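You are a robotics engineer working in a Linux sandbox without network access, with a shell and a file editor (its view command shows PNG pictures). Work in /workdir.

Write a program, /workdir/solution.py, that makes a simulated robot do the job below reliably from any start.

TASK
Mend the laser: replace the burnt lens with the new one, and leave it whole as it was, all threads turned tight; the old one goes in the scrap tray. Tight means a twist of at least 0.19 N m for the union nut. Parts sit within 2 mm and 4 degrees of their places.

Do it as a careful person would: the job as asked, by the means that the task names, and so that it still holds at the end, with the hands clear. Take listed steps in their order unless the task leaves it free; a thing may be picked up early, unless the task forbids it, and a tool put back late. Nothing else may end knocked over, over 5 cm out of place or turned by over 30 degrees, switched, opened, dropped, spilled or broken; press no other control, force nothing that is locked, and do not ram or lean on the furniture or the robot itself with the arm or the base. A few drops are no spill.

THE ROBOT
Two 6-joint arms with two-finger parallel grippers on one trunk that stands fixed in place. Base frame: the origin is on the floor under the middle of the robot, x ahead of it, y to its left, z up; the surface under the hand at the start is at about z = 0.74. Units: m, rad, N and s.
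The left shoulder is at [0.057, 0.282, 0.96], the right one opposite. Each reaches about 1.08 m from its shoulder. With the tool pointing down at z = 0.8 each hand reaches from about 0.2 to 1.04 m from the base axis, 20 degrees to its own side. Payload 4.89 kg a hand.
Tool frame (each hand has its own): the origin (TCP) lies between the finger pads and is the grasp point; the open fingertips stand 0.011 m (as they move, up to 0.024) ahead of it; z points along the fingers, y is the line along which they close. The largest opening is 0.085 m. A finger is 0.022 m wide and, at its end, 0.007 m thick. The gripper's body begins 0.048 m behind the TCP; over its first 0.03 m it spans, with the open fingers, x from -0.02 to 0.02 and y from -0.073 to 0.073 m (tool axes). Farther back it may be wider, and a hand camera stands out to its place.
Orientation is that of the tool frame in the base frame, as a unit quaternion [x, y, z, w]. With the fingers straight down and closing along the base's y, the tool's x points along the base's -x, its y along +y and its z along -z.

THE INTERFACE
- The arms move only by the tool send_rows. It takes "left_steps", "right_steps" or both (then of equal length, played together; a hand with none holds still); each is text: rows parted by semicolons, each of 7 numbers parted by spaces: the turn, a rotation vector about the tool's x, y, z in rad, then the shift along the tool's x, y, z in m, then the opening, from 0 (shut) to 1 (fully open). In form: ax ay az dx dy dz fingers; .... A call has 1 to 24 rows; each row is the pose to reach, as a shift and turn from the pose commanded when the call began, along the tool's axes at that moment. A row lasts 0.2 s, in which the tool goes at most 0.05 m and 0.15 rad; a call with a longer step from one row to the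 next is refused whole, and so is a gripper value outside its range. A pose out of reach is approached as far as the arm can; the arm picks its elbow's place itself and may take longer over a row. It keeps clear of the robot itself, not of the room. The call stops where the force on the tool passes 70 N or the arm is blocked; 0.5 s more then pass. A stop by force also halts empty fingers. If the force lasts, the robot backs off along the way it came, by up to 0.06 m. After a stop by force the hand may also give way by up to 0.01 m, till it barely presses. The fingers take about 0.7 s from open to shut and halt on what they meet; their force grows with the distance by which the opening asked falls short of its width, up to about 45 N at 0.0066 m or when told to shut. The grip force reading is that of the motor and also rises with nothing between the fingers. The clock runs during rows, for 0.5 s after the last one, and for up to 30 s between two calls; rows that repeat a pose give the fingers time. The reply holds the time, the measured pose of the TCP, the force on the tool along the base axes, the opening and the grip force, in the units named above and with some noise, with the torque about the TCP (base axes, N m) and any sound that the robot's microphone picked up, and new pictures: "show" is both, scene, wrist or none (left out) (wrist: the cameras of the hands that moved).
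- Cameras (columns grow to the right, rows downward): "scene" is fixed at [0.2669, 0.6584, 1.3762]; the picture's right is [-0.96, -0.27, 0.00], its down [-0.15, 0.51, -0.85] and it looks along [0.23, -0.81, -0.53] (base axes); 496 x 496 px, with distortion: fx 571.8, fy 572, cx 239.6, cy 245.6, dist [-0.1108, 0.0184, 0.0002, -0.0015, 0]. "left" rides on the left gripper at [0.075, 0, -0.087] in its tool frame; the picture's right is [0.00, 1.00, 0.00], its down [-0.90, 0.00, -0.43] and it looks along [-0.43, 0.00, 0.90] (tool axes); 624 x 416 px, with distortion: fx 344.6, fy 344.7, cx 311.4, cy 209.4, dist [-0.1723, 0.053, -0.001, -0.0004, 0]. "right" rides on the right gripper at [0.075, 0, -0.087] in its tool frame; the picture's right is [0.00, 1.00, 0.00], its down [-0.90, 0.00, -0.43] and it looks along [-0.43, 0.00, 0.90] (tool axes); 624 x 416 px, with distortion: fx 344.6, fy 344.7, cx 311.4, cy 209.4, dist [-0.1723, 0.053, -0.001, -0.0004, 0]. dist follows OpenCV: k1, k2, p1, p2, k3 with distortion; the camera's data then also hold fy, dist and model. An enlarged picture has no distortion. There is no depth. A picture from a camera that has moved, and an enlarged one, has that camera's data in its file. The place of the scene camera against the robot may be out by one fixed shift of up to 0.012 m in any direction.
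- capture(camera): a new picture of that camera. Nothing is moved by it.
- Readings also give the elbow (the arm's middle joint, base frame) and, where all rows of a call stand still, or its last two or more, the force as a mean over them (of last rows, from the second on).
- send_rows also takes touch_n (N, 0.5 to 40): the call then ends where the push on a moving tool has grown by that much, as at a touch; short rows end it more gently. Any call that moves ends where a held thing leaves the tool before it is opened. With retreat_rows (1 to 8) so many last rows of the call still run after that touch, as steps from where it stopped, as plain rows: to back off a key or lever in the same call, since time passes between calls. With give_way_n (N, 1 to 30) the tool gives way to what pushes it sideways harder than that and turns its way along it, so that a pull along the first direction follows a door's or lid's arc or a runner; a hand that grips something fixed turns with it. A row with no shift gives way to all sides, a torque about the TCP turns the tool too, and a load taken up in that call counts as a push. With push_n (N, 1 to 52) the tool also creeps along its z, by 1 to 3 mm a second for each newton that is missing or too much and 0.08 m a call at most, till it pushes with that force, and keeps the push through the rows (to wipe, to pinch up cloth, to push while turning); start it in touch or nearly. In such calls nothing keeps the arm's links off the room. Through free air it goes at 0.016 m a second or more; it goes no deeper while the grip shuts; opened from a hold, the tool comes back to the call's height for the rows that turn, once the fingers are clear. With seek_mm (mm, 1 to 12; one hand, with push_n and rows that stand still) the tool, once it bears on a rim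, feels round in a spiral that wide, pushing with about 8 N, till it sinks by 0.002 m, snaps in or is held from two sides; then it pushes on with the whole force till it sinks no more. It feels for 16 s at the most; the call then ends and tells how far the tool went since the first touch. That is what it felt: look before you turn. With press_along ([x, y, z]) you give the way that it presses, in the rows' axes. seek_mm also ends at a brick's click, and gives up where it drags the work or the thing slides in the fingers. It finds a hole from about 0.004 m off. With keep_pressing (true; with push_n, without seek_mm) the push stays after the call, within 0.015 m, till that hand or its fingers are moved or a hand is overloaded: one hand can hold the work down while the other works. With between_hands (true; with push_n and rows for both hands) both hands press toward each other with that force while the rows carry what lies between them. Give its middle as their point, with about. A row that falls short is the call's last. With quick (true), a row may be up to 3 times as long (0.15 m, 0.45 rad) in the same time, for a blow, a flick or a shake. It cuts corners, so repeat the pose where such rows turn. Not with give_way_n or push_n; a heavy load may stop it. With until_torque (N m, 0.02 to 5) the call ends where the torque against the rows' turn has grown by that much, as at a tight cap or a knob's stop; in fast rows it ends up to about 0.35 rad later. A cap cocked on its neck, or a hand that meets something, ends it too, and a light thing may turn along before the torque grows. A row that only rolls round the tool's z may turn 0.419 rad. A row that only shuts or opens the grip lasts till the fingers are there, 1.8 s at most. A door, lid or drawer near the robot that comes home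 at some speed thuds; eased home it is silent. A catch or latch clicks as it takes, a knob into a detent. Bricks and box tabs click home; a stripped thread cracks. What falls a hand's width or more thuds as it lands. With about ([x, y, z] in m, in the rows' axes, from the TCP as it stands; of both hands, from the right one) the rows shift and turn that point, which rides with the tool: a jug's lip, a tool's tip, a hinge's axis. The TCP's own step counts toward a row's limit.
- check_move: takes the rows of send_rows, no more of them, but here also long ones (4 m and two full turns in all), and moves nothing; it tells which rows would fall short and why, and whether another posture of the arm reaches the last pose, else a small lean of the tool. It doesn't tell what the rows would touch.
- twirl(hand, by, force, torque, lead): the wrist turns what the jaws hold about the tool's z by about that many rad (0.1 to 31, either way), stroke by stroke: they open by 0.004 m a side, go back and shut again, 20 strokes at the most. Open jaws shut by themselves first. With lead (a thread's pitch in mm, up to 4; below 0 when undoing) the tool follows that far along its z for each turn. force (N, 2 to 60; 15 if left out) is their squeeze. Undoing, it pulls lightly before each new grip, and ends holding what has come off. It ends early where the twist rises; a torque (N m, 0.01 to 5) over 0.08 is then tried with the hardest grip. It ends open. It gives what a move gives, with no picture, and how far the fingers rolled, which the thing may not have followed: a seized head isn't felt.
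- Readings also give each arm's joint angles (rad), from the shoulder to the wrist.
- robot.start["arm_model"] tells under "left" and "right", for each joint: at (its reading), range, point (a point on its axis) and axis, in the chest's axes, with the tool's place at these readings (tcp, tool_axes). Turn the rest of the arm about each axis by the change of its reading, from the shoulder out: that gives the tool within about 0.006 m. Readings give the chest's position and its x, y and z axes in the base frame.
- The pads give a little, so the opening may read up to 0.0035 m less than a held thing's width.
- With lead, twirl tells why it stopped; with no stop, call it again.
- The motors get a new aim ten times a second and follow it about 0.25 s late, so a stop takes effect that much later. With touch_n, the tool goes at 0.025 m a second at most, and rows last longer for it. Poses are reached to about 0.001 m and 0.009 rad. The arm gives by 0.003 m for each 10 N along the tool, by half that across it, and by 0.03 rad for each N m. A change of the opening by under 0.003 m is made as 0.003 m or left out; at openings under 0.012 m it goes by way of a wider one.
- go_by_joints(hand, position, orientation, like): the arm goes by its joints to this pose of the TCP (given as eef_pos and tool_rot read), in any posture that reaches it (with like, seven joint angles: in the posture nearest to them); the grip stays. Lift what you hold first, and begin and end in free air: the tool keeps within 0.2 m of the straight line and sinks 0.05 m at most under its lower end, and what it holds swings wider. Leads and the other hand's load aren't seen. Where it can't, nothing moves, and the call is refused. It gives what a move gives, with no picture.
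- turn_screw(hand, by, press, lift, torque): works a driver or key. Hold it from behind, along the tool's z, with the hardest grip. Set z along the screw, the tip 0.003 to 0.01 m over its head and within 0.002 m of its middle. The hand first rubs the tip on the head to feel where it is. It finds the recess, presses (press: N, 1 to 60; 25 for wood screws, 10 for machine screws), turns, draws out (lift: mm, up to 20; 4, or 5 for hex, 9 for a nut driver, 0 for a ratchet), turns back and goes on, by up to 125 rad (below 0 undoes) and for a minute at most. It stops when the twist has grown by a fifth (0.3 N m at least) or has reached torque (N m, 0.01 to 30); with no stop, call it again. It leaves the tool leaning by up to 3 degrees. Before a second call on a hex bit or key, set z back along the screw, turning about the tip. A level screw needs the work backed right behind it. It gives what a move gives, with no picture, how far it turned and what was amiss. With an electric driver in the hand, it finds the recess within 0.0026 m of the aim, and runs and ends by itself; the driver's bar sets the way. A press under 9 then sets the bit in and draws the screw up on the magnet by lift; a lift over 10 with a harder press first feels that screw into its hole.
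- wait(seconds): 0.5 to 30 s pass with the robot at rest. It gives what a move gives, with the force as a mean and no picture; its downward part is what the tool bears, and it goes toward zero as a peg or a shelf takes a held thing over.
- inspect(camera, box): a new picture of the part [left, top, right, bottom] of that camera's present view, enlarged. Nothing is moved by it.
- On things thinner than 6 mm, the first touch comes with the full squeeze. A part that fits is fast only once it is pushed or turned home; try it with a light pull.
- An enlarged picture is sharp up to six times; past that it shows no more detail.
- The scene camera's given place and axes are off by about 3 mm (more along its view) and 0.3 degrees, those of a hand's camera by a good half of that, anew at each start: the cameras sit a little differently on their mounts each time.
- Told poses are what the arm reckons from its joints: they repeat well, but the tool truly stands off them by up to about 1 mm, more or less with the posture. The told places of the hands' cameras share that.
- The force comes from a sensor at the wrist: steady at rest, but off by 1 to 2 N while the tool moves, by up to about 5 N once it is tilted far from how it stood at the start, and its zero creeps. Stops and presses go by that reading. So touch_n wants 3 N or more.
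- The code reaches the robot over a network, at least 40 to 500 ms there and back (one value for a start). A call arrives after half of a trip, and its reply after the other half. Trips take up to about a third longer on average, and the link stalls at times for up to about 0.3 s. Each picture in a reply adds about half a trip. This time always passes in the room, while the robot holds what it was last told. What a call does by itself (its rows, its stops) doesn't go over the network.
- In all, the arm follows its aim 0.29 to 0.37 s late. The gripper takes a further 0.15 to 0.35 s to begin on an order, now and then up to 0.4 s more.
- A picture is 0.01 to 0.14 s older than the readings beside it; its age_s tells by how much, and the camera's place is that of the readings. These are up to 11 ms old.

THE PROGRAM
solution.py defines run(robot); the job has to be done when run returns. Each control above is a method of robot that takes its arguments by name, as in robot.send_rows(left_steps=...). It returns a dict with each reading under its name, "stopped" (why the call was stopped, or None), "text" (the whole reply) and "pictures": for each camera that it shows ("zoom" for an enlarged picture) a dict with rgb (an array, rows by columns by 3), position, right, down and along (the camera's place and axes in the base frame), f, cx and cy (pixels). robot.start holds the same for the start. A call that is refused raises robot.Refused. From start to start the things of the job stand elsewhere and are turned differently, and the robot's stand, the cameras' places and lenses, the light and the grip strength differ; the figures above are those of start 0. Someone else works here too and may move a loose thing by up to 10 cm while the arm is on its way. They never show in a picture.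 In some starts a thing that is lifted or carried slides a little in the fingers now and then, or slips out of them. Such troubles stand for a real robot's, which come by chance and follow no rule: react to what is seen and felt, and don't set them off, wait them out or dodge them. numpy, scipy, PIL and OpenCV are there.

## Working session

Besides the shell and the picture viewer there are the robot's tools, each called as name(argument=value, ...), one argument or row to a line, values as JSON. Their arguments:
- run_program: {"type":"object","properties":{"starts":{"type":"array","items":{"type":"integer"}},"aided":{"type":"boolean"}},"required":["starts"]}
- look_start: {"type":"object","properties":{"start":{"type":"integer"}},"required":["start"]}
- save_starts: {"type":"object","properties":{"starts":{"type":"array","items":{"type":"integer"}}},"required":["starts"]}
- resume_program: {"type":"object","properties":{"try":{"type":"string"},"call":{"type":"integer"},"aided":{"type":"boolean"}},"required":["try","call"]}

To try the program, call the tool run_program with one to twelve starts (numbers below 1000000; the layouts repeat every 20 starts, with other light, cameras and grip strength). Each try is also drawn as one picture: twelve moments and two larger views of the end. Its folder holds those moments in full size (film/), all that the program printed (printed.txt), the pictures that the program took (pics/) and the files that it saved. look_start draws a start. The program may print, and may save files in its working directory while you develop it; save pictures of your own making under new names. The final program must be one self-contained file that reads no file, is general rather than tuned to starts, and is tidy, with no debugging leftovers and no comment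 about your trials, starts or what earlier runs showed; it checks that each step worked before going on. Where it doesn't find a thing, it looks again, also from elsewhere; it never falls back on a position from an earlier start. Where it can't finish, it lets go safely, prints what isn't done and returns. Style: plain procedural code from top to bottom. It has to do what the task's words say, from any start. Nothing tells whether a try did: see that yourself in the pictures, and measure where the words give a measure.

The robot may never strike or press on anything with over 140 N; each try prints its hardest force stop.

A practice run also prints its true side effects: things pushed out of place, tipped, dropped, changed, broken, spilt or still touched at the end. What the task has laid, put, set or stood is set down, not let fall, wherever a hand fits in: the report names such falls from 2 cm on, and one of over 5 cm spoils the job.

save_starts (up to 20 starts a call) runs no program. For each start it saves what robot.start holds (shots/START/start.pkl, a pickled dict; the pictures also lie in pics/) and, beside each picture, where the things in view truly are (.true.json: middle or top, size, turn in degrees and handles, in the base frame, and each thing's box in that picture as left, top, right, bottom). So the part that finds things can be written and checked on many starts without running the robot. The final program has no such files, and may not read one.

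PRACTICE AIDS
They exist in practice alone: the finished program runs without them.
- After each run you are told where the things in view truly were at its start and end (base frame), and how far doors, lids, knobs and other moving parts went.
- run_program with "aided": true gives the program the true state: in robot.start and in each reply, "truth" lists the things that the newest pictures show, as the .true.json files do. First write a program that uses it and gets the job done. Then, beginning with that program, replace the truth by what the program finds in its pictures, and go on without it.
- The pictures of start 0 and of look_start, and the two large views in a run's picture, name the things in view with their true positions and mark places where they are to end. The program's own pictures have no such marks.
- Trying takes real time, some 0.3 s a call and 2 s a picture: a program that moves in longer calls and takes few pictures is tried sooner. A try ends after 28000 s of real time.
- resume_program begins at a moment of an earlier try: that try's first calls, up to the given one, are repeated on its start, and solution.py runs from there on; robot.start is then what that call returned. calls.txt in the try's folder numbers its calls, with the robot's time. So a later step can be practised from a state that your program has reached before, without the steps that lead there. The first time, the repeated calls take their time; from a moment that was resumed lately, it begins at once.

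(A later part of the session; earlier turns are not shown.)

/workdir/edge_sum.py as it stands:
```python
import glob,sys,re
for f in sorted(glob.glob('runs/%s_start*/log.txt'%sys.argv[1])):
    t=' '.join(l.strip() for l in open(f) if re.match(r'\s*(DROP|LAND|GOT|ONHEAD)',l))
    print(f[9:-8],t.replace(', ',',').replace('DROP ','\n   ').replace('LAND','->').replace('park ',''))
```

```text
truly, at the start (base frame, m): new lens middle [0.638, 0.118, 0.748], turned 112.0 degrees; outer cone middle [0.53, 0.065, 0.876], turned -90.0 degrees; union nut middle [0.53, 0.065, 0.839], turned -90.0 degrees; scrap tray top [0.637, -0.054, 0.744], turned 107.0 degrees; black sample mount middle [0.55, -0.2, 0.75], turned -90.0 degrees; sample box left back ear middle [0.599, -0.289, 0.741], turned to 0.0 degrees (shut 90.0, open 0.0); sample box left side middle [0.503, -0.289, 0.741], turned to 0.0 degrees (shut 90.0, open 0.0); sample box left lid wing middle [0.693, -0.298, 0.741], turned to 0.0 degrees (shut 90.0, open 0.0); green sample mount middle [0.44, -0.2, 0.75], turned -90.0 degrees; scrap tray middle [0.637, -0.054, 0.752], turned -73.0 degrees; sample box back wall middle [0.6, -0.4, 0.741], turned to -0.0 degrees (shut 90.0, open 0.0); sample box middle [0.503, -0.4, 0.741], turned -90.0 degrees; sample box left front ear middle [0.406, -0.289, 0.741], turned to 0.0 degrees (shut 90.0, open 0.0); sample box lid middle [0.691, -0.4, 0.741], turned to 0.0 degrees (shut 90.0, open 0.0); nozzle tip middle [0.455, 0.312, 0.756], turned 90.0 degrees; nozzle tip middle [0.405, 0.312, 0.756], turned 90.0 degrees
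truly, at the end (base frame, m): new lens middle [0.638, 0.118, 0.748], turned 112.0 degrees; outer cone middle [0.531, 0.065, 0.876], turned -90.0 degrees; union nut middle [0.565, 0.805, 0.029], turned 168.0 degrees; scrap tray top [0.637, -0.054, 0.744], turned 107.0 degrees; head leaflet middle [0.925, 0.108, 0.873], turned -79.0 degrees; scrap tray middle [0.637, -0.054, 0.752], turned -73.0 degrees; sample box left lid wing middle [0.693, -0.298, 0.741], turned to 0.0 degrees (shut 90.0, open 0.0); nozzle tip middle [0.455, 0.362, 0.756], turned 90.0 degrees; nozzle tip middle [0.405, 0.362, 0.756], turned 90.0 degrees; nozzle tip middle [0.355, 0.362, 0.756], turned 90.0 degrees; black sample mount middle [0.555, -0.221, 0.75], turned -92.0 degrees; nozzle tip middle [0.455, 0.312, 0.756], turned 90.0 degrees; box leaflet middle [0.919, -0.4, 0.873], turned -90.0 degrees; nozzle tip middle [0.405, 0.312, 0.756], turned 90.0 degrees; blue tray middle [0.605, 0.408, 0.757], turned -90.0 degrees; nozzle tip middle [0.355, 0.312, 0.756], turned 90.0 degrees
truly, parts that move: sample box left back ear turns from 90 (shut) to 0 (open) degrees: 0 at the start, 0 to 0 on the way, 0 at the end; sample box left side turns from 90 (shut) to 0 (open) degrees: 0 at the start, 0 to 0 on the way, 0 at the end; sample box left lid wing turns from 90 (shut) to 0 (open) degrees: 0 at the start, 0 to 0 on the way, 0 at the end; sample box back wall turns from 90 (shut) to 0 (open) degrees: -0 at the start, -0 to -0 on the way, -0 at the end; sample box left front ear turns from 90 (shut) to 0 (open) degrees: 0 at the start, 0 to 0 on the way, 0 at the end; sample box lid turns from 90 (shut) to 0 (open) degrees: 0 at the start, 0 to 0 on the way, 0 at the end; sample box lid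 flap turns from 90 (shut) to 0 (open) degrees: 0 at the start, 0 to 0 on the way, 0 at the end; sample box front wall turns from 90 (shut) to 0 (open) degrees: -0 at the start, -0 to -0 on the way, -0 at the end
Stopped: the nut was not found. Not done: unscrew the nut; take the rings and cones off; put the burnt lens in the scrap tray; fit the new lens; put the rings and cones back; put the nut back; tighten the nut.

start 11004: the program ran to its end; ended at 279 s after 147 calls; force stops 0; side effects: none; picture: runs/032_start11004/film.png
truly, at the start (base frame, m): new lens middle [0.414, 0.016, 0.748], turned 164.0 degrees; outer cone middle [0.48, -0.085, 0.876], turned -90.0 degrees; union nut middle [0.48, -0.085, 0.839], turned -90.0 degrees; scrap tray top [0.612, -0.166, 0.744], turned 62.0 degrees; blue tray middle [0.555, 0.258, 0.757], turned -90.0 degrees; sample box left lid wing middle [0.643, -0.448, 0.741], turned to 0.0 degrees (shut 90.0, open 0.0); sample box left back ear middle [0.549, -0.439, 0.741], turned to 0.0 degrees (shut 90.0, open 0.0); box leaflet middle [0.869, -0.55, 0.873], turned -90.0 degrees; black sample mount middle [0.5, -0.35, 0.75], turned -90.0 degrees; sample box lid middle [0.641, -0.55, 0.741], turned to 0.0 degrees (shut 90.0, open 0.0); sample box lid flap middle [0.727, -0.55, 0.741], turned to 0.0 degrees (shut 90.0, open 0.0); sample box back wall middle [0.55, -0.55, 0.741], turned to -0.0 degrees (shut 90.0, open 0.0); scrap tray middle [0.612, -0.166, 0.752], turned -118.0 degrees; sample box left side middle [0.453, -0.439, 0.741], turned to 0.0 degrees (shut 90.0, open 0.0); head leaflet middle [0.804, -0.106, 0.873], turned -92.0 degrees; nozzle tip middle [0.405, 0.212, 0.756], turned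 90.0 degrees
truly, at the end (base frame, m): new lens middle [0.414, 0.016, 0.748], turned 164.0 degrees; seal ring middle [0.48, -0.085, 0.834], turned -90.0 degrees; powder ring middle [0.48, -0.085, 0.845], turned -90.0 degrees; inner cone middle [0.48, -0.085, 0.867], turned -90.0 degrees; outer cone middle [0.48, -0.085, 0.876], turned -90.0 degrees; union nut middle [0.584, 0.051, 0.769], turned -22.0 degrees; burnt lens middle [0.48, -0.085, 0.823], turned -90.0 degrees; scrap tray top [0.612, -0.166, 0.744], turned 62.0 degrees; scrap tray middle [0.612, -0.166, 0.752], turned -118.0 degrees; black sample mount middle [0.5, -0.35, 0.75], turned -90.0 degrees
truly, parts that move: sample box left lid wing turns from 90 (shut) to 0 (open) degrees: 0 at the start, 0 to 0 on the way, 0 at the end; sample box left back ear turns from 90 (shut) to 0 (open) degrees: 0 at the start, 0 to 0 on the way, 0 at the end; sample box lid turns from 90 (shut) to 0 (open) degrees: 0 at the start, 0 to 0 on the way, 0 at the end; sample box lid flap turns from 90 (shut) to 0 (open) degrees: 0 at the start, 0 to 0 on the way, 0 at the end; sample box back wall turns from 90 (shut) to 0 (open) degrees: -0 at the start, -0 to -0 on the way, -0 at the end; sample box left side turns from 90 (shut) to 0 (open) degrees: 0 at the start, 0 to 0 on the way, 0 at the end; sample box left front ear turns from 90 (shut) to 0 (open) degrees: 0 at the start, 0 to 0 on the way, 0 at the end
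Stopped: a part slipped. Not done: unscrew the nut; take the rings and cones off; put the burnt lens in the scrap tray; fit the new lens; put the rings and cones back; put the nut back; tighten the nut.

start 11006: the program ran to its end; ended at 213 s after 119 calls; force stops 0; side effects: none; picture: runs/032_start11006/film.png
truly, at the start (base frame, m): new lens middle [0.639, 0.133, 0.748], turned -102.0 degrees; outer cone middle [0.53, 0.065, 0.876], turned -90.0 degrees; union nut middle [0.53, 0.065, 0.839], turned -90.0 degrees; scrap tray top [0.51, -0.074, 0.744], turned 80.0 degrees; nozzle tip middle [0.455, 0.312, 0.756], turned 90.0 degrees; nozzle tip middle [0.405, 0.312, 0.756], turned 90.0 degrees; nozzle tip middle [0.455, 0.362, 0.756], turned 90.0 degrees; nozzle tip middle [0.405, 0.362, 0.756], turned 90.0 degrees; nozzle tip middle [0.355, 0.312, 0.756], turned 90.0 degrees; nozzle tip middle [0.355, 0.362, 0.756], turned 90.0 degrees; blue tray middle [0.605, 0.408, 0.757], turned -90.0 degrees; black sample mount middle [0.55, -0.2, 0.75], turned -90.0 degrees; green sample mount middle [0.44, -0.2, 0.75], turned -90.0 degrees; scrap tray middle [0.51, -0.074, 0.752], turned -100.0 degrees; sample box left side middle [0.503, -0.289, 0.741], turned to 0.0 degrees (shut 90.0, open 0.0); sample box left back ear middle [0.599, -0.289, 0.741], turned to 0.0 degrees (shut 90.0, open 0.0)
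truly, at the end (base frame, m): new lens middle [0.639, 0.133, 0.748], turned -102.0 degrees; seal ring middle [0.53, 0.065, 0.834], turned -90.0 degrees; powder ring middle [0.53, 0.065, 0.845], turned -90.0 degrees; inner cone middle [0.53, 0.065, 0.867], turned -90.0 degrees; outer cone middle [0.53, 0.065, 0.876], turned -90.0 degrees; union nut middle [0.432, 0.069, 0.775], turned 91.0 degrees; burnt lens middle [0.53, 0.065, 0.823], turned -90.0 degrees; scrap tray top [0.51, -0.074, 0.744], turned 80.0 degrees; head leaflet middle [0.85, 0.054, 0.873], turned -75.0 degrees; scrap tray middle [0.51, -0.074, 0.752], turned -100.0 degrees; black sample mount middle [0.55, -0.2, 0.75], turned -90.0 degrees; nozzle tip middle [0.455, 0.362, 0.756], turned 90.0 degrees; nozzle tip middle [0.405, 0.362, 0.756], turned 90.0 degrees; nozzle tip middle [0.355, 0.362, 0.756], turned 90.0 degrees; nozzle tip middle [0.455, 0.312, 0.756], turned 90.0 degrees; nozzle tip middle [0.405, 0.312, 0.756], turned 90.0 degrees
truly, parts that move: sample box left side turns from 90 (shut) to 0 (open) degrees: 0 at the start, 0 to 0 on the way, 0 at the end; sample box left back ear turns from 90 (shut) to 0 (open) degrees: 0 at the start, 0 to 0 on the way, 0 at the end; sample box left front ear turns from 90 (shut) to 0 (open) degrees: 0 at the start, 0 to 0 on the way, 0 at the end; sample box left lid wing turns from 90 (shut) to 0 (open) degrees: 0 at the start, 0 to 0 on the way, 0 at the end; sample box back wall turns from 90 (shut) to 0 (open) degrees: -0 at the start, -0 to -0 on the way, -0 at the end; sample box front wall turns from 90 (shut) to 0 (open) degrees: -0 at the start, -0 to -0 on the way, -0 at the end
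Stopped: a part slipped. Not done: unscrew the nut; take the rings and cones off; put the burnt lens in the scrap tray; fit the new lens; put the rings and cones back; put the nut back; tighten the nut.

start 12000: the program ran to its end; ended at 1159 s after 644 calls; force stops 0; side effects: tip tipped; tip was pushed out of place; hd nut was dropped, not set down; picture: runs/032_start12000/film.png
truly, at the start (base frame, m): new lens middle [0.573, 0.05, 0.748], turned 166.0 degrees; outer cone middle [0.48, 0.065, 0.876], turned -90.0 degrees; union nut middle [0.48, 0.065, 0.839], turned -90.0 degrees; scrap tray top [0.536, -0.076, 0.744], turned 117.0 degrees; blue tray middle [0.555, 0.408, 0.757], turned -90.0 degrees; nozzle tip middle [0.405, 0.312, 0.756], turned 90.0 degrees; nozzle tip middle [0.405, 0.362, 0.756], turned 90.0 degrees; black sample mount middle [0.5, -0.2, 0.75], turned -90.0 degrees; sample box left back ear middle [0.549, -0.289, 0.741], turned to 0.0 degrees (shut 90.0, open 0.0); sample box left side middle [0.453, -0.289, 0.741], turned to 0.0 degrees (shut 90.0, open 0.0); green sample mount middle [0.39, -0.2, 0.75], turned -90.0 degrees; head leaflet middle [0.73, 0.038, 0.873], turned -89.0 degrees; scrap tray middle [0.536, -0.076, 0.752], turned -63.0 degrees; sample box left lid wing middle [0.643, -0.298, 0.741], turned to 0.0 degrees (shut 90.0, open 0.0); sample box left front ear middle [0.356, -0.289, 0.741], turned to 0.0 degrees (shut 90.0, open 0.0); sample box back wall middle [0.55, -0.4, 0.741], turned to -0.0 degrees (shut 90.0, open 0.0)
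truly, at the end (base frame, m): new lens middle [0.573, 0.05, 0.748], turned 166.0 degrees; seal ring middle [0.559, 0.119, 0.759], turned -24.0 degrees; powder ring middle [0.558, 0.119, 0.748], turned -24.0 degrees; inner cone middle [0.609, 0.154, 0.759], turned -34.0 degrees; outer cone middle [0.615, 0.159, 0.755], turned -33.0 degrees; union nut middle [0.531, 0.175, 0.775], turned -163.0 degrees; burnt lens middle [0.559, 0.119, 0.77], turned -28.0 degrees; scrap tray top [0.536, -0.076, 0.744], turned 117.0 degrees; head leaflet middle [0.731, 0.038, 0.873], turned -90.0 degrees; nozzle tip middle [0.406, 0.314, 0.756], turned 89.0 degrees; nozzle tip middle [0.421, 0.39, 0.75], turned 167.0 degrees; blue tray middle [0.559, 0.42, 0.757], turned -92.0 degrees; scrap tray middle [0.536, -0.076, 0.752], turned -63.0 degrees
truly, parts that move: sample box left back ear turns from 90 (shut) to 0 (open) degrees: 0 at the start, 0 to 0 on the way, 0 at the end; sample box left side turns from 90 (shut) to 0 (open) degrees: 0 at the start, 0 to 0 on the way, 0 at the end; sample box left lid wing turns from 90 (shut) to 0 (open) degrees: 0 at the start, 0 to 0 on the way, 0 at the end; sample box left front ear turns from 90 (shut) to 0 (open) degrees: 0 at the start, 0 to 0 on the way, 0 at the end; sample box back wall turns from 90 (shut) to 0 (open) degrees: -0 at the start, -0 to -0 on the way, -0 at the end; sample box lid turns from 90 (shut) to 0 (open) degrees: 0 at the start, 0 to 0 on the way, 0 at the end; sample box front wall turns from 90 (shut) to 0 (open) degrees: -0 at the start, -0 to -0 on the way, -0 at the end; sample box wall top turns from 90 (shut) to 0 (open) degrees: 0 at the start, 0 to 0 on the way, 0 at the end
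Stopped: experiment over. Not done: unscrew the nut; take the rings and cones off; put the burnt lens in the scrap tray; fit the new lens; put the rings and cones back; put the nut back; tighten the nut.

start 12001: the program ran to its end; ended at 731 s after 449 calls; force stops 0; side effects: none; picture: runs/032_start12001/film.png
truly, at the start (base frame, m): new lens middle [0.489, 0.155, 0.748], turned 68.0 degrees; outer cone middle [0.53, 0.015, 0.876], turned -90.0 degrees; union nut middle [0.53, 0.015, 0.839], turned -90.0 degrees; scrap tray top [0.599, -0.12, 0.744], turned 104.0 degrees; nozzle tip middle [0.455, 0.262, 0.756], turned 90.0 degrees; nozzle tip middle [0.455, 0.312, 0.756], turned 90.0 degrees; nozzle tip middle [0.405, 0.262, 0.756], turned 90.0 degrees; nozzle tip middle [0.405, 0.312, 0.756], turned 90.0 degrees; nozzle tip middle [0.355, 0.262, 0.756], turned 90.0 degrees; blue tray middle [0.605, 0.358, 0.757], turned -90.0 degrees; nozzle tip middle [0.355, 0.312, 0.756], turned 90.0 degrees; black sample mount middle [0.55, -0.25, 0.75], turned -90.0 degrees; scrap tray middle [0.599, -0.12, 0.752], turned -76.0 degrees; green sample mount middle [0.44, -0.25, 0.75], turned -90.0 degrees; head leaflet middle [0.815, 0.005, 0.873], turned -100.0 degrees; sample box left side middle [0.503, -0.339, 0.741], turned to 0.0 degrees (shut 90.0, open 0.0)
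truly, at the end (base frame, m): new lens middle [0.489, 0.155, 0.748], turned 68.0 degrees; outer cone middle [0.53, 0.014, 0.876], turned -87.0 degrees; union nut middle [0.531, 0.015, 0.839], turned -21.0 degrees; scrap tray top [0.599, -0.12, 0.744], turned 104.0 degrees; box leaflet middle [0.951, -0.464, 0.873], turned -99.0 degrees; head leaflet middle [0.861, 0.001, 0.873], turned -91.0 degrees; sample box lid flap middle [0.777, -0.45, 0.741], turned to 0.0 degrees (shut 90.0, open 0.0); sample box left lid wing middle [0.693, -0.348, 0.741], turned to 0.0 degrees (shut 90.0, open 0.0); sample box lid middle [0.691, -0.45, 0.741], turned to 0.0 degrees (shut 90.0, open 0.0); nozzle tip middle [0.455, 0.312, 0.756], turned 90.0 degrees; nozzle tip middle [0.405, 0.312, 0.756], turned 90.0 degrees; scrap tray middle [0.599, -0.12, 0.752], turned -76.0 degrees; nozzle tip middle [0.355, 0.312, 0.756], turned 90.0 degrees; blue tray middle [0.605, 0.358, 0.757], turned -90.0 degrees; nozzle tip middle [0.455, 0.262, 0.756], turned 90.0 degrees; nozzle tip middle [0.405, 0.262, 0.756], turned 90.0 degrees
truly, parts that move: sample box left side turns from 90 (shut) to 0 (open) degrees: 0 at the start, 0 to 0 on the way, 0 at the end; sample box left back ear turns from 90 (shut) to 0 (open) degrees: 0 at the start, 0 to 0 on the way, 0 at the end; sample box left lid wing turns from 90 (shut) to 0 (open) degrees: 0 at the start, 0 to 0 on the way, 0 at the end; sample box left front ear turns from 90 (shut) to 0 (open) degrees: 0 at the start, 0 to 0 on the way, 0 at the end; sample box back wall turns from 90 (shut) to 0 (open) degrees: -0 at the start, -0 to -0 on the way, -0 at the end; sample box lid turns from 90 (shut) to 0 (open) degrees: 0 at the start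, 0 to 0 on the way, 0 at the end; sample box lid flap turns from 90 (shut) to 0 (open) degrees: 0 at the start, 0 to 0 on the way, 0 at the end; sample box front wall turns from 90 (shut) to 0 (open) degrees: -0 at the start, -0 to -0 on the way, -0 at the end
Stopped: the nut was not found. Not done: unscrew the nut; take the rings and cones off; put the burnt lens in the scrap tray; fit the new lens; put the rings and cones back; put the nut back; tighten the nut.

start 12002: the program ran to its end; ended at 1161 s after 645 calls; force stops 0; side effects: hd nut was dropped, not set down; picture: runs/032_start12002/film.png
truly, at the start (base frame, m): new lens middle [0.418, 0.096, 0.748], turned -71.0 degrees; outer cone middle [0.43, -0.035, 0.876], turned -90.0 degrees; union nut middle [0.43, -0.035, 0.839], turned -90.0 degrees; scrap tray top [0.5, -0.183, 0.744], turned 65.0 degrees; sample box left lid wing middle [0.593, -0.398, 0.741], turned to 0.0 degrees (shut 90.0, open 0.0); head leaflet middle [0.723, -0.049, 0.873], turned -96.0 degrees; blue tray middle [0.505, 0.308, 0.757], turned -90.0 degrees; scrap tray middle [0.5, -0.183, 0.752], turned -115.0 degrees; black sample mount middle [0.45, -0.3, 0.75], turned -90.0 degrees; sample box left back ear middle [0.499, -0.389, 0.741], turned to 0.0 degrees (shut 90.0, open 0.0); box leaflet middle [0.819, -0.5, 0.873], turned -90.0 degrees; nozzle tip middle [0.355, 0.212, 0.756], turned 90.0 degrees; nozzle tip middle [0.355, 0.262, 0.756], turned 90.0 degrees; sample box lid middle [0.591, -0.5, 0.741], turned to 0.0 degrees (shut 90.0, open 0.0); sample box lid flap middle [0.677, -0.5, 0.741], turned to 0.0 degrees (shut 90.0, open 0.0); nozzle tip middle [0.305, 0.212, 0.756],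 turned 90.0 degrees
truly, at the end (base frame, m): 
truly, parts that move: sample box left lid wing turns from 90 (shut) to 0 (open) degrees: 0 at the start, 0 to 0 on the way, 0 at the end; sample box left back ear turns from 90 (shut) to 0 (open) degrees: 0 at the start, 0 to 0 on the way, 0 at the end; sample box lid turns from 90 (shut) to 0 (open) degrees: 0 at the start, 0 to 0 on the way, 0 at the end; sample box lid flap turns from 90 (shut) to 0 (open) degrees: 0 at the start, 0 to 0 on the way, 0 at the end; sample box left side turns from 90 (shut) to 0 (open) degrees: 0 at the start, 0 to 0 on the way, 0 at the end; sample box back wall turns from 90 (shut) to 0 (open) degrees: -0 at the start, -0 to -0 on the way, -0 at the end; sample box left front ear turns from 90 (shut) to 0 (open) degrees: 0 at the start, 0 to 0 on the way, 0 at the end; sample box front wall turns from 90 (shut) to 0 (open) degrees: -0 at the start, -0 to -0 on the way, -0 at the end
Stopped: experiment over. Not done: unscrew the nut; take the rings and cones off; put the burnt lens in the scrap tray; fit the new lens; put the rings and cones back; put the nut back; tighten the nut.

start 12003: the program ran to its end; ended at 573 s after 353 calls; force stops 0; side effects: none; picture: runs/032_start12003/film.png
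truly, at the start (base frame, m): new lens middle [0.638, 0.118, 0.748], turned 112.0 degrees; outer cone middle [0.53, 0.065, 0.876], turned -90.0 degrees; union nut middle [0.53, 0.065, 0.839], turned -90.0 degrees; scrap tray top [0.637, -0.054, 0.744], turned 107.0 degrees; nozzle tip middle [0.455, 0.312, 0.756], turned 90.0 degrees; nozzle tip middle [0.455, 0.362, 0.756], turned 90.0 degrees; nozzle tip middle [0.405, 0.312, 0.756], turned 90.0 degrees; sample box left back ear middle [0.599, -0.289, 0.741], turned to 0.0 degrees (shut 90.0, open 0.0); sample box left lid wing middle [0.693, -0.298, 0.741], turned to 0.0 degrees (shut 90.0, open 0.0); black sample mount middle [0.55, -0.2, 0.75], turned -90.0 degrees; blue tray middle [0.605, 0.408, 0.757], turned -90.0 degrees; nozzle tip middle [0.405, 0.362, 0.756], turned 90.0 degrees; nozzle tip middle [0.355, 0.312, 0.756], turned 90.0 degrees; sample box left side middle [0.503, -0.289, 0.741], turned to 0.0 degrees (shut 90.0, open 0.0); sample box back wall middle [0.6, -0.4, 0.741], turned to -0.0 degrees (shut 90.0, open 0.0); sample box lid middle [0.691, -0.4, 0.741], turned to 0.0 degrees (shut 90.0, open 0.0)
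truly, at the end (base frame, m): new lens middle [0.638, 0.118, 0.748], turned 112.0 degrees; outer cone middle [0.529, 0.065, 0.876], turned -90.0 degrees; union nut middle [0.53, 0.065, 0.844], turned 83.0 degrees; scrap tray top [0.637, -0.054, 0.744], turned 107.0 degrees; green sample mount middle [0.44, -0.2, 0.75], turned -90.0 degrees; black sample mount middle [0.55, -0.2, 0.75], turned -90.0 degrees; sample box left front ear middle [0.406, -0.289, 0.741], turned to 0.0 degrees (shut 90.0, open 0.0); sample box left side middle [0.503, -0.289, 0.741], turned to 0.0 degrees (shut 90.0, open 0.0); sample box left back ear middle [0.599, -0.289, 0.741], turned to 0.0 degrees (shut 90.0, open 0.0); sample box front wall middle [0.407, -0.4, 0.741], turned to -0.0 degrees (shut 90.0, open 0.0); sample box wall top middle [0.384, -0.4, 0.741], turned to 0.0 degrees (shut 90.0, open 0.0); sample box middle [0.503, -0.4, 0.741], turned -90.0 degrees; sample box inner wall middle [0.362, -0.4, 0.741], turned to 0.0 degrees (shut 90.0, open 0.0); scrap tray middle [0.637, -0.054, 0.752], turned -73.0 degrees; nozzle tip middle [0.455, 0.362, 0.756], turned 90.0 degrees; nozzle tip middle [0.405, 0.362, 0.756], turned 90.0 degrees
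truly, parts that move: sample box left back ear turns from 90 (shut) to 0 (open) degrees: 0 at the start, 0 to 0 on the way, 0 at the end; sample box left lid wing turns from 90 (shut) to 0 (open) degrees: 0 at the start, 0 to 0 on the way, 0 at the end; sample box left side turns from 90 (shut) to 0 (open) degrees: 0 at the start, 0 to 0 on the way, 0 at the end; sample box back wall turns from 90 (shut) to 0 (open) degrees: -0 at the start, -0 to -0 on the way, -0 at the end; sample box lid turns from 90 (shut) to 0 (open) degrees: 0 at the start, 0 to 0 on the way, 0 at the end; sample box left front ear turns from 90 (shut) to 0 (open) degrees: 0 at the start, 0 to 0 on the way, 0 at the end; sample box lid flap turns from 90 (shut) to 0 (open) degrees: 0 at the start, 0 to 0 on the way, 0 at the end; sample box front wall turns from 90 (shut) to 0 (open) degrees: -0 at the start, -0 to -0 on the way, -0 at the end
Stopped: the nut was not found. Not done: unscrew the nut; take the rings and cones off; put the burnt lens in the scrap tray; fit the new lens; put the rings and cones back; put the nut back; tighten the nut.

start 12004: the program ran to its end; ended at 696 s after 386 calls; force stops 0; side effects: none; picture: runs/032_start12004/film.png
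truly, at the start (base frame, m): new lens middle [0.414, 0.016, 0.748], turned 164.0 degrees; outer cone middle [0.48, -0.085, 0.876], turned -90.0 degrees; union nut middle [0.48, -0.085, 0.839], turned -90.0 degrees; scrap tray top [0.612, -0.166, 0.744], turned 62.0 degrees; black sample mount middle [0.5, -0.35, 0.75], turned -90.0 degrees; sample box left back ear middle [0.549, -0.439, 0.741], turned to 0.0 degrees (shut 90.0, open 0.0); scrap tray middle [0.612, -0.166, 0.752], turned -118.0 degrees; sample box left lid wing middle [0.643, -0.448, 0.741], turned to 0.0 degrees (shut 90.0, open 0.0); green sample mount middle [0.39, -0.35, 0.75], turned -90.0 degrees; sample box left side middle [0.453, -0.439, 0.741], turned to 0.0 degrees (shut 90.0, open 0.0); nozzle tip middle [0.405, 0.162, 0.756], turned 90.0 degrees; blue tray middle [0.555, 0.258, 0.757], turned -90.0 degrees; nozzle tip middle [0.405, 0.212, 0.756], turned 90.0 degrees; head leaflet middle [0.804, -0.106, 0.873], turned -92.0 degrees; nozzle tip middle [0.355, 0.162, 0.756], turned 90.0 degrees; sample box back wall middle [0.55, -0.55, 0.741], turned to -0.0 degrees (shut 90.0, open 0.0)
truly, at the end (base frame, m): new lens middle [0.414, 0.016, 0.748], turned 164.0 degrees; outer cone middle [0.481, -0.086, 0.876], turned -82.0 degrees; union nut middle [0.48, -0.085, 0.844], turned 30.0 degrees; scrap tray top [0.612, -0.166, 0.744], turned 62.0 degrees; head leaflet middle [0.954, -0.082, 0.873], turned -90.0 degrees; scrap tray middle [0.612, -0.166, 0.752], turned -118.0 degrees; box leaflet middle [0.869, -0.55, 0.873], turned -90.0 degrees; sample box left lid wing middle [0.643, -0.448, 0.741], turned to 0.0 degrees (shut 90.0, open 0.0)
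truly, parts that move: sample box left back ear turns from 90 (shut) to 0 (open) degrees: 0 at the start, 0 to 0 on the way, 0 at the end; sample box left lid wing turns from 90 (shut) to 0 (open) degrees: 0 at the start, 0 to 0 on the way, 0 at the end; sample box left side turns from 90 (shut) to 0 (open) degrees: 0 at the start, 0 to 0 on the way, 0 at the end; sample box back wall turns from 90 (shut) to 0 (open) degrees: -0 at the start, -0 to -0 on the way, -0 at the end; sample box left front ear turns from 90 (shut) to 0 (open) degrees: 0 at the start, 0 to 0 on the way, 0 at the end; sample box lid turns from 90 (shut) to 0 (open) degrees: 0 at the start, 0 to 0 on the way, 0 at the end; sample box lid flap turns from 90 (shut) to 0 (open) degrees: 0 at the start, 0 to 0 on the way, 0 at the end; sample box front wall turns from 90 (shut) to 0 (open) degrees: -0 at the start, -0 to -0 on the way, -0 at the end
Stopped: the nut was not found. Not done: unscrew the nut; take the rings and cones off; put the burnt lens in the scrap tray; fit the new lens; put the rings and cones back; put the nut back; tighten the nut.

start 12006: the program ran to its end; ended at 286 s after 151 calls; force stops 0; side effects: hd nut is still touched; picture: runs/032_start12006/film.png
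truly, at the start (base frame, m): new lens middle [0.639, 0.133, 0.748], turned -102.0 degrees; outer cone middle [0.53, 0.065, 0.876], turned -90.0 degrees; union nut middle [0.53, 0.065, 0.839], turned -90.0 degrees; scrap tray top [0.51, -0.074, 0.744], turned 80.0 degrees; black sample mount middle [0.55, -0.2, 0.75], turned -90.0 degrees; blue tray middle [0.605, 0.408, 0.757], turned -90.0 degrees; scrap tray middle [0.51, -0.074, 0.752], turned -100.0 degrees; green sample mount middle [0.44, -0.2, 0.75], turned -90.0 degrees; nozzle tip middle [0.455, 0.312, 0.756], turned 90.0 degrees; nozzle tip middle [0.455, 0.362, 0.756], turned 90.0 degrees; sample box left side middle [0.503, -0.289, 0.741], turned to 0.0 degrees (shut 90.0, open 0.0); sample box left back ear middle [0.599, -0.289, 0.741], turned to 0.0 degrees (shut 90.0, open 0.0); nozzle tip middle [0.405, 0.312, 0.756], turned 90.0 degrees; nozzle tip middle [0.405, 0.362, 0.756], turned 90.0 degrees; sample box left front ear middle [0.406, -0.289, 0.741], turned to 0.0 degrees (shut 90.0, open 0.0); sample box left lid wing middle [0.693, -0.298, 0.741], turned to 0.0 degrees (shut 90.0, open 0.0)
truly, at the end (base frame, m): new lens middle [0.639, 0.133, 0.748], turned -102.0 degrees; seal ring middle [0.53, 0.065, 0.834], turned -90.0 degrees; powder ring middle [0.53, 0.065, 0.845], turned -90.0 degrees; inner cone middle [0.53, 0.065, 0.867], turned -90.0 degrees; outer cone middle [0.53, 0.064, 0.876], turned -90.0 degrees; union nut middle [0.623, -0.05, 1.018], turned 74.0 degrees; burnt lens middle [0.53, 0.065, 0.823], turned -90.0 degrees; scrap tray top [0.51, -0.074, 0.744], turned 80.0 degrees; scrap tray middle [0.51, -0.074, 0.752], turned -100.0 degrees; head leaflet middle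 [0.85, 0.054, 0.873], turned -75.0 degrees; black sample mount middle [0.55, -0.2, 0.75], turned -90.0 degrees; green sample mount middle [0.44, -0.2, 0.75], turned -90.0 degrees; sample box left back ear middle [0.599, -0.289, 0.741], turned to 0.0 degrees (shut 90.0, open 0.0); nozzle tip middle [0.455, 0.362, 0.756], turned 90.0 degrees; nozzle tip middle [0.405, 0.362, 0.756], turned 90.0 degrees; sample box left lid wing middle [0.693, -0.298, 0.741], turned to 0.0 degrees (shut 90.0, open 0.0)
truly, parts that move: sample box left side turns from 90 (shut) to 0 (open) degrees: 0 at the start, 0 to 0 on the way, 0 at the end; sample box left back ear turns from 90 (shut) to 0 (open) degrees: 0 at the start, 0 to 0 on the way, 0 at the end; sample box left front ear turns from 90 (shut) to 0 (open) degrees: 0 at the start, 0 to 0 on the way, 0 at the end; sample box left lid wing turns from 90 (shut) to 0 (open) degrees: 0 at the start, 0 to 0 on the way, 0 at the end; sample box back wall turns from 90 (shut) to 0 (open) degrees: -0 at the start, -0 to -0 on the way, -0 at the end; sample box front wall turns from 90 (shut) to 0 (open) degrees: -0 at the start, -0 to -0 on the way, -0 at the end; sample box lid turns from 90 (shut) to 0 (open) degrees: 0 at the start, 0 to 0 on the way, 0 at the end; sample box lid flap turns from 90 (shut) to 0 (open) degrees: 0 at the start, 0 to 0 on the way, 0 at the end
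Stopped: a part slipped. Not done: unscrew the nut; take the rings and cones off; put the burnt lens in the scrap tray; fit the new lens; put the rings and cones back; put the nut back; tighten the nut.
```

```bash
cd /workdir && cp v/main_v6.py solution.py; python edge_sum.py 032
```

```text
start11000 
   on [-115,4] at [-23,0,224] -> [-129,2,35] 0 GOT 
   off [-85,109] at [-85,109,223] -> [-88,114,35] 0 GOT 
   off [-115,4] at [-45,1,222] -> [-12,15,148] 32
start11001 
   down [-116,5] at [-116,4,127] -> [-117,4,36] 0 GOT 
   on [64,125] at [21,42,224] -> [107,-12,30] 90 GOT 
   off [124,20] at [41,7,222] -> [63,193,29] 90 GOT 
   down [-116,-10] at [-116,-10,151] -> [-57,208,30] 90 GOT 
   off [64,125] at [64,125,222] -> [66,116,36] 0 GOT 
   down [-116,5] at [-117,5,102] -> [-117,5,36] 0 GOT
start11002 
   on [-112,7] at [-45,3,223] -> [-212,0,28] 89 GOT
start11003 
   on [-115,5] at [-23,0,224] -> [-17,-252,28] 90 GOT 
   down [-55,125] at [-56,126,151] -> [-62,139,35] 0 GOT 
   off [-115,5] at [-69,2,222] -> [35,740,-711] 90
start11004 
   down [-115,5] at [-115,4,103] -> [-99,-15,35] 0 GOT 
   down [110,80] at [110,80,175] -> [109,79,35] 0 GOT
start11006 
   off [-117,6] at [-117,6,224] -> [-97,5,36] 0 GOT
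start12000 
   on [81,110] at [28,37,224] -> [119,168,35] 180 GOT 
   down [51,140] at [51,140,79] -> [51,139,35] 0 GOT 
   on [-54,140] at [-9,23,224] -> [-31,131,29] 90 GOT 
   off [-9,155] at [-5,89,224] -> [-216,224,29] 89 GOT 
   on [-54,140] at [-18,46,223] -> [-110,288,28] 90 GOT 
   on [-39,140] at [-1,0,223] -> [-32,159,35] 180 GOT
start12001 
   off [126,21] at [126,19,223] -> [157,59,35] 180 GOT 
   on [126,6] at [21,2,223] -> [13,15,148] 32
start12002 
   off [125,3] at [75,0,224] -> [145,-6,29] 90 GOT 
   on [110,63] at [36,20,223] -> [158,23,35] 180 GOT 
   on [110,-27] at [22,-5,223] -> [196,-38,44] 138 GOT 
   off [260,3] at [118,0,223] -> [177,-67,35] 180 GOT 
   on [155,-42] at [88,-24,223] -> [154,-42,201] 0 GOT 
   off [245,-12] at [220,-12,222] -> [154,-42,201] 0 GOT
start12003 
   off [49,141] at [16,46,224] -> [15,1,147] 24
start12004 
   on [108,79] at [72,53,224] -> [173,101,35] 180 GOT 
   on [153,139] at [0,0,223] -> [13,15,148] 32
start12006 
   down [123,-26] at [123,-25,104] -> [122,-25,35] 0 GOT 
   on [108,-131] at [77,-94,224] -> [93,-113,35] 0 GOT
```

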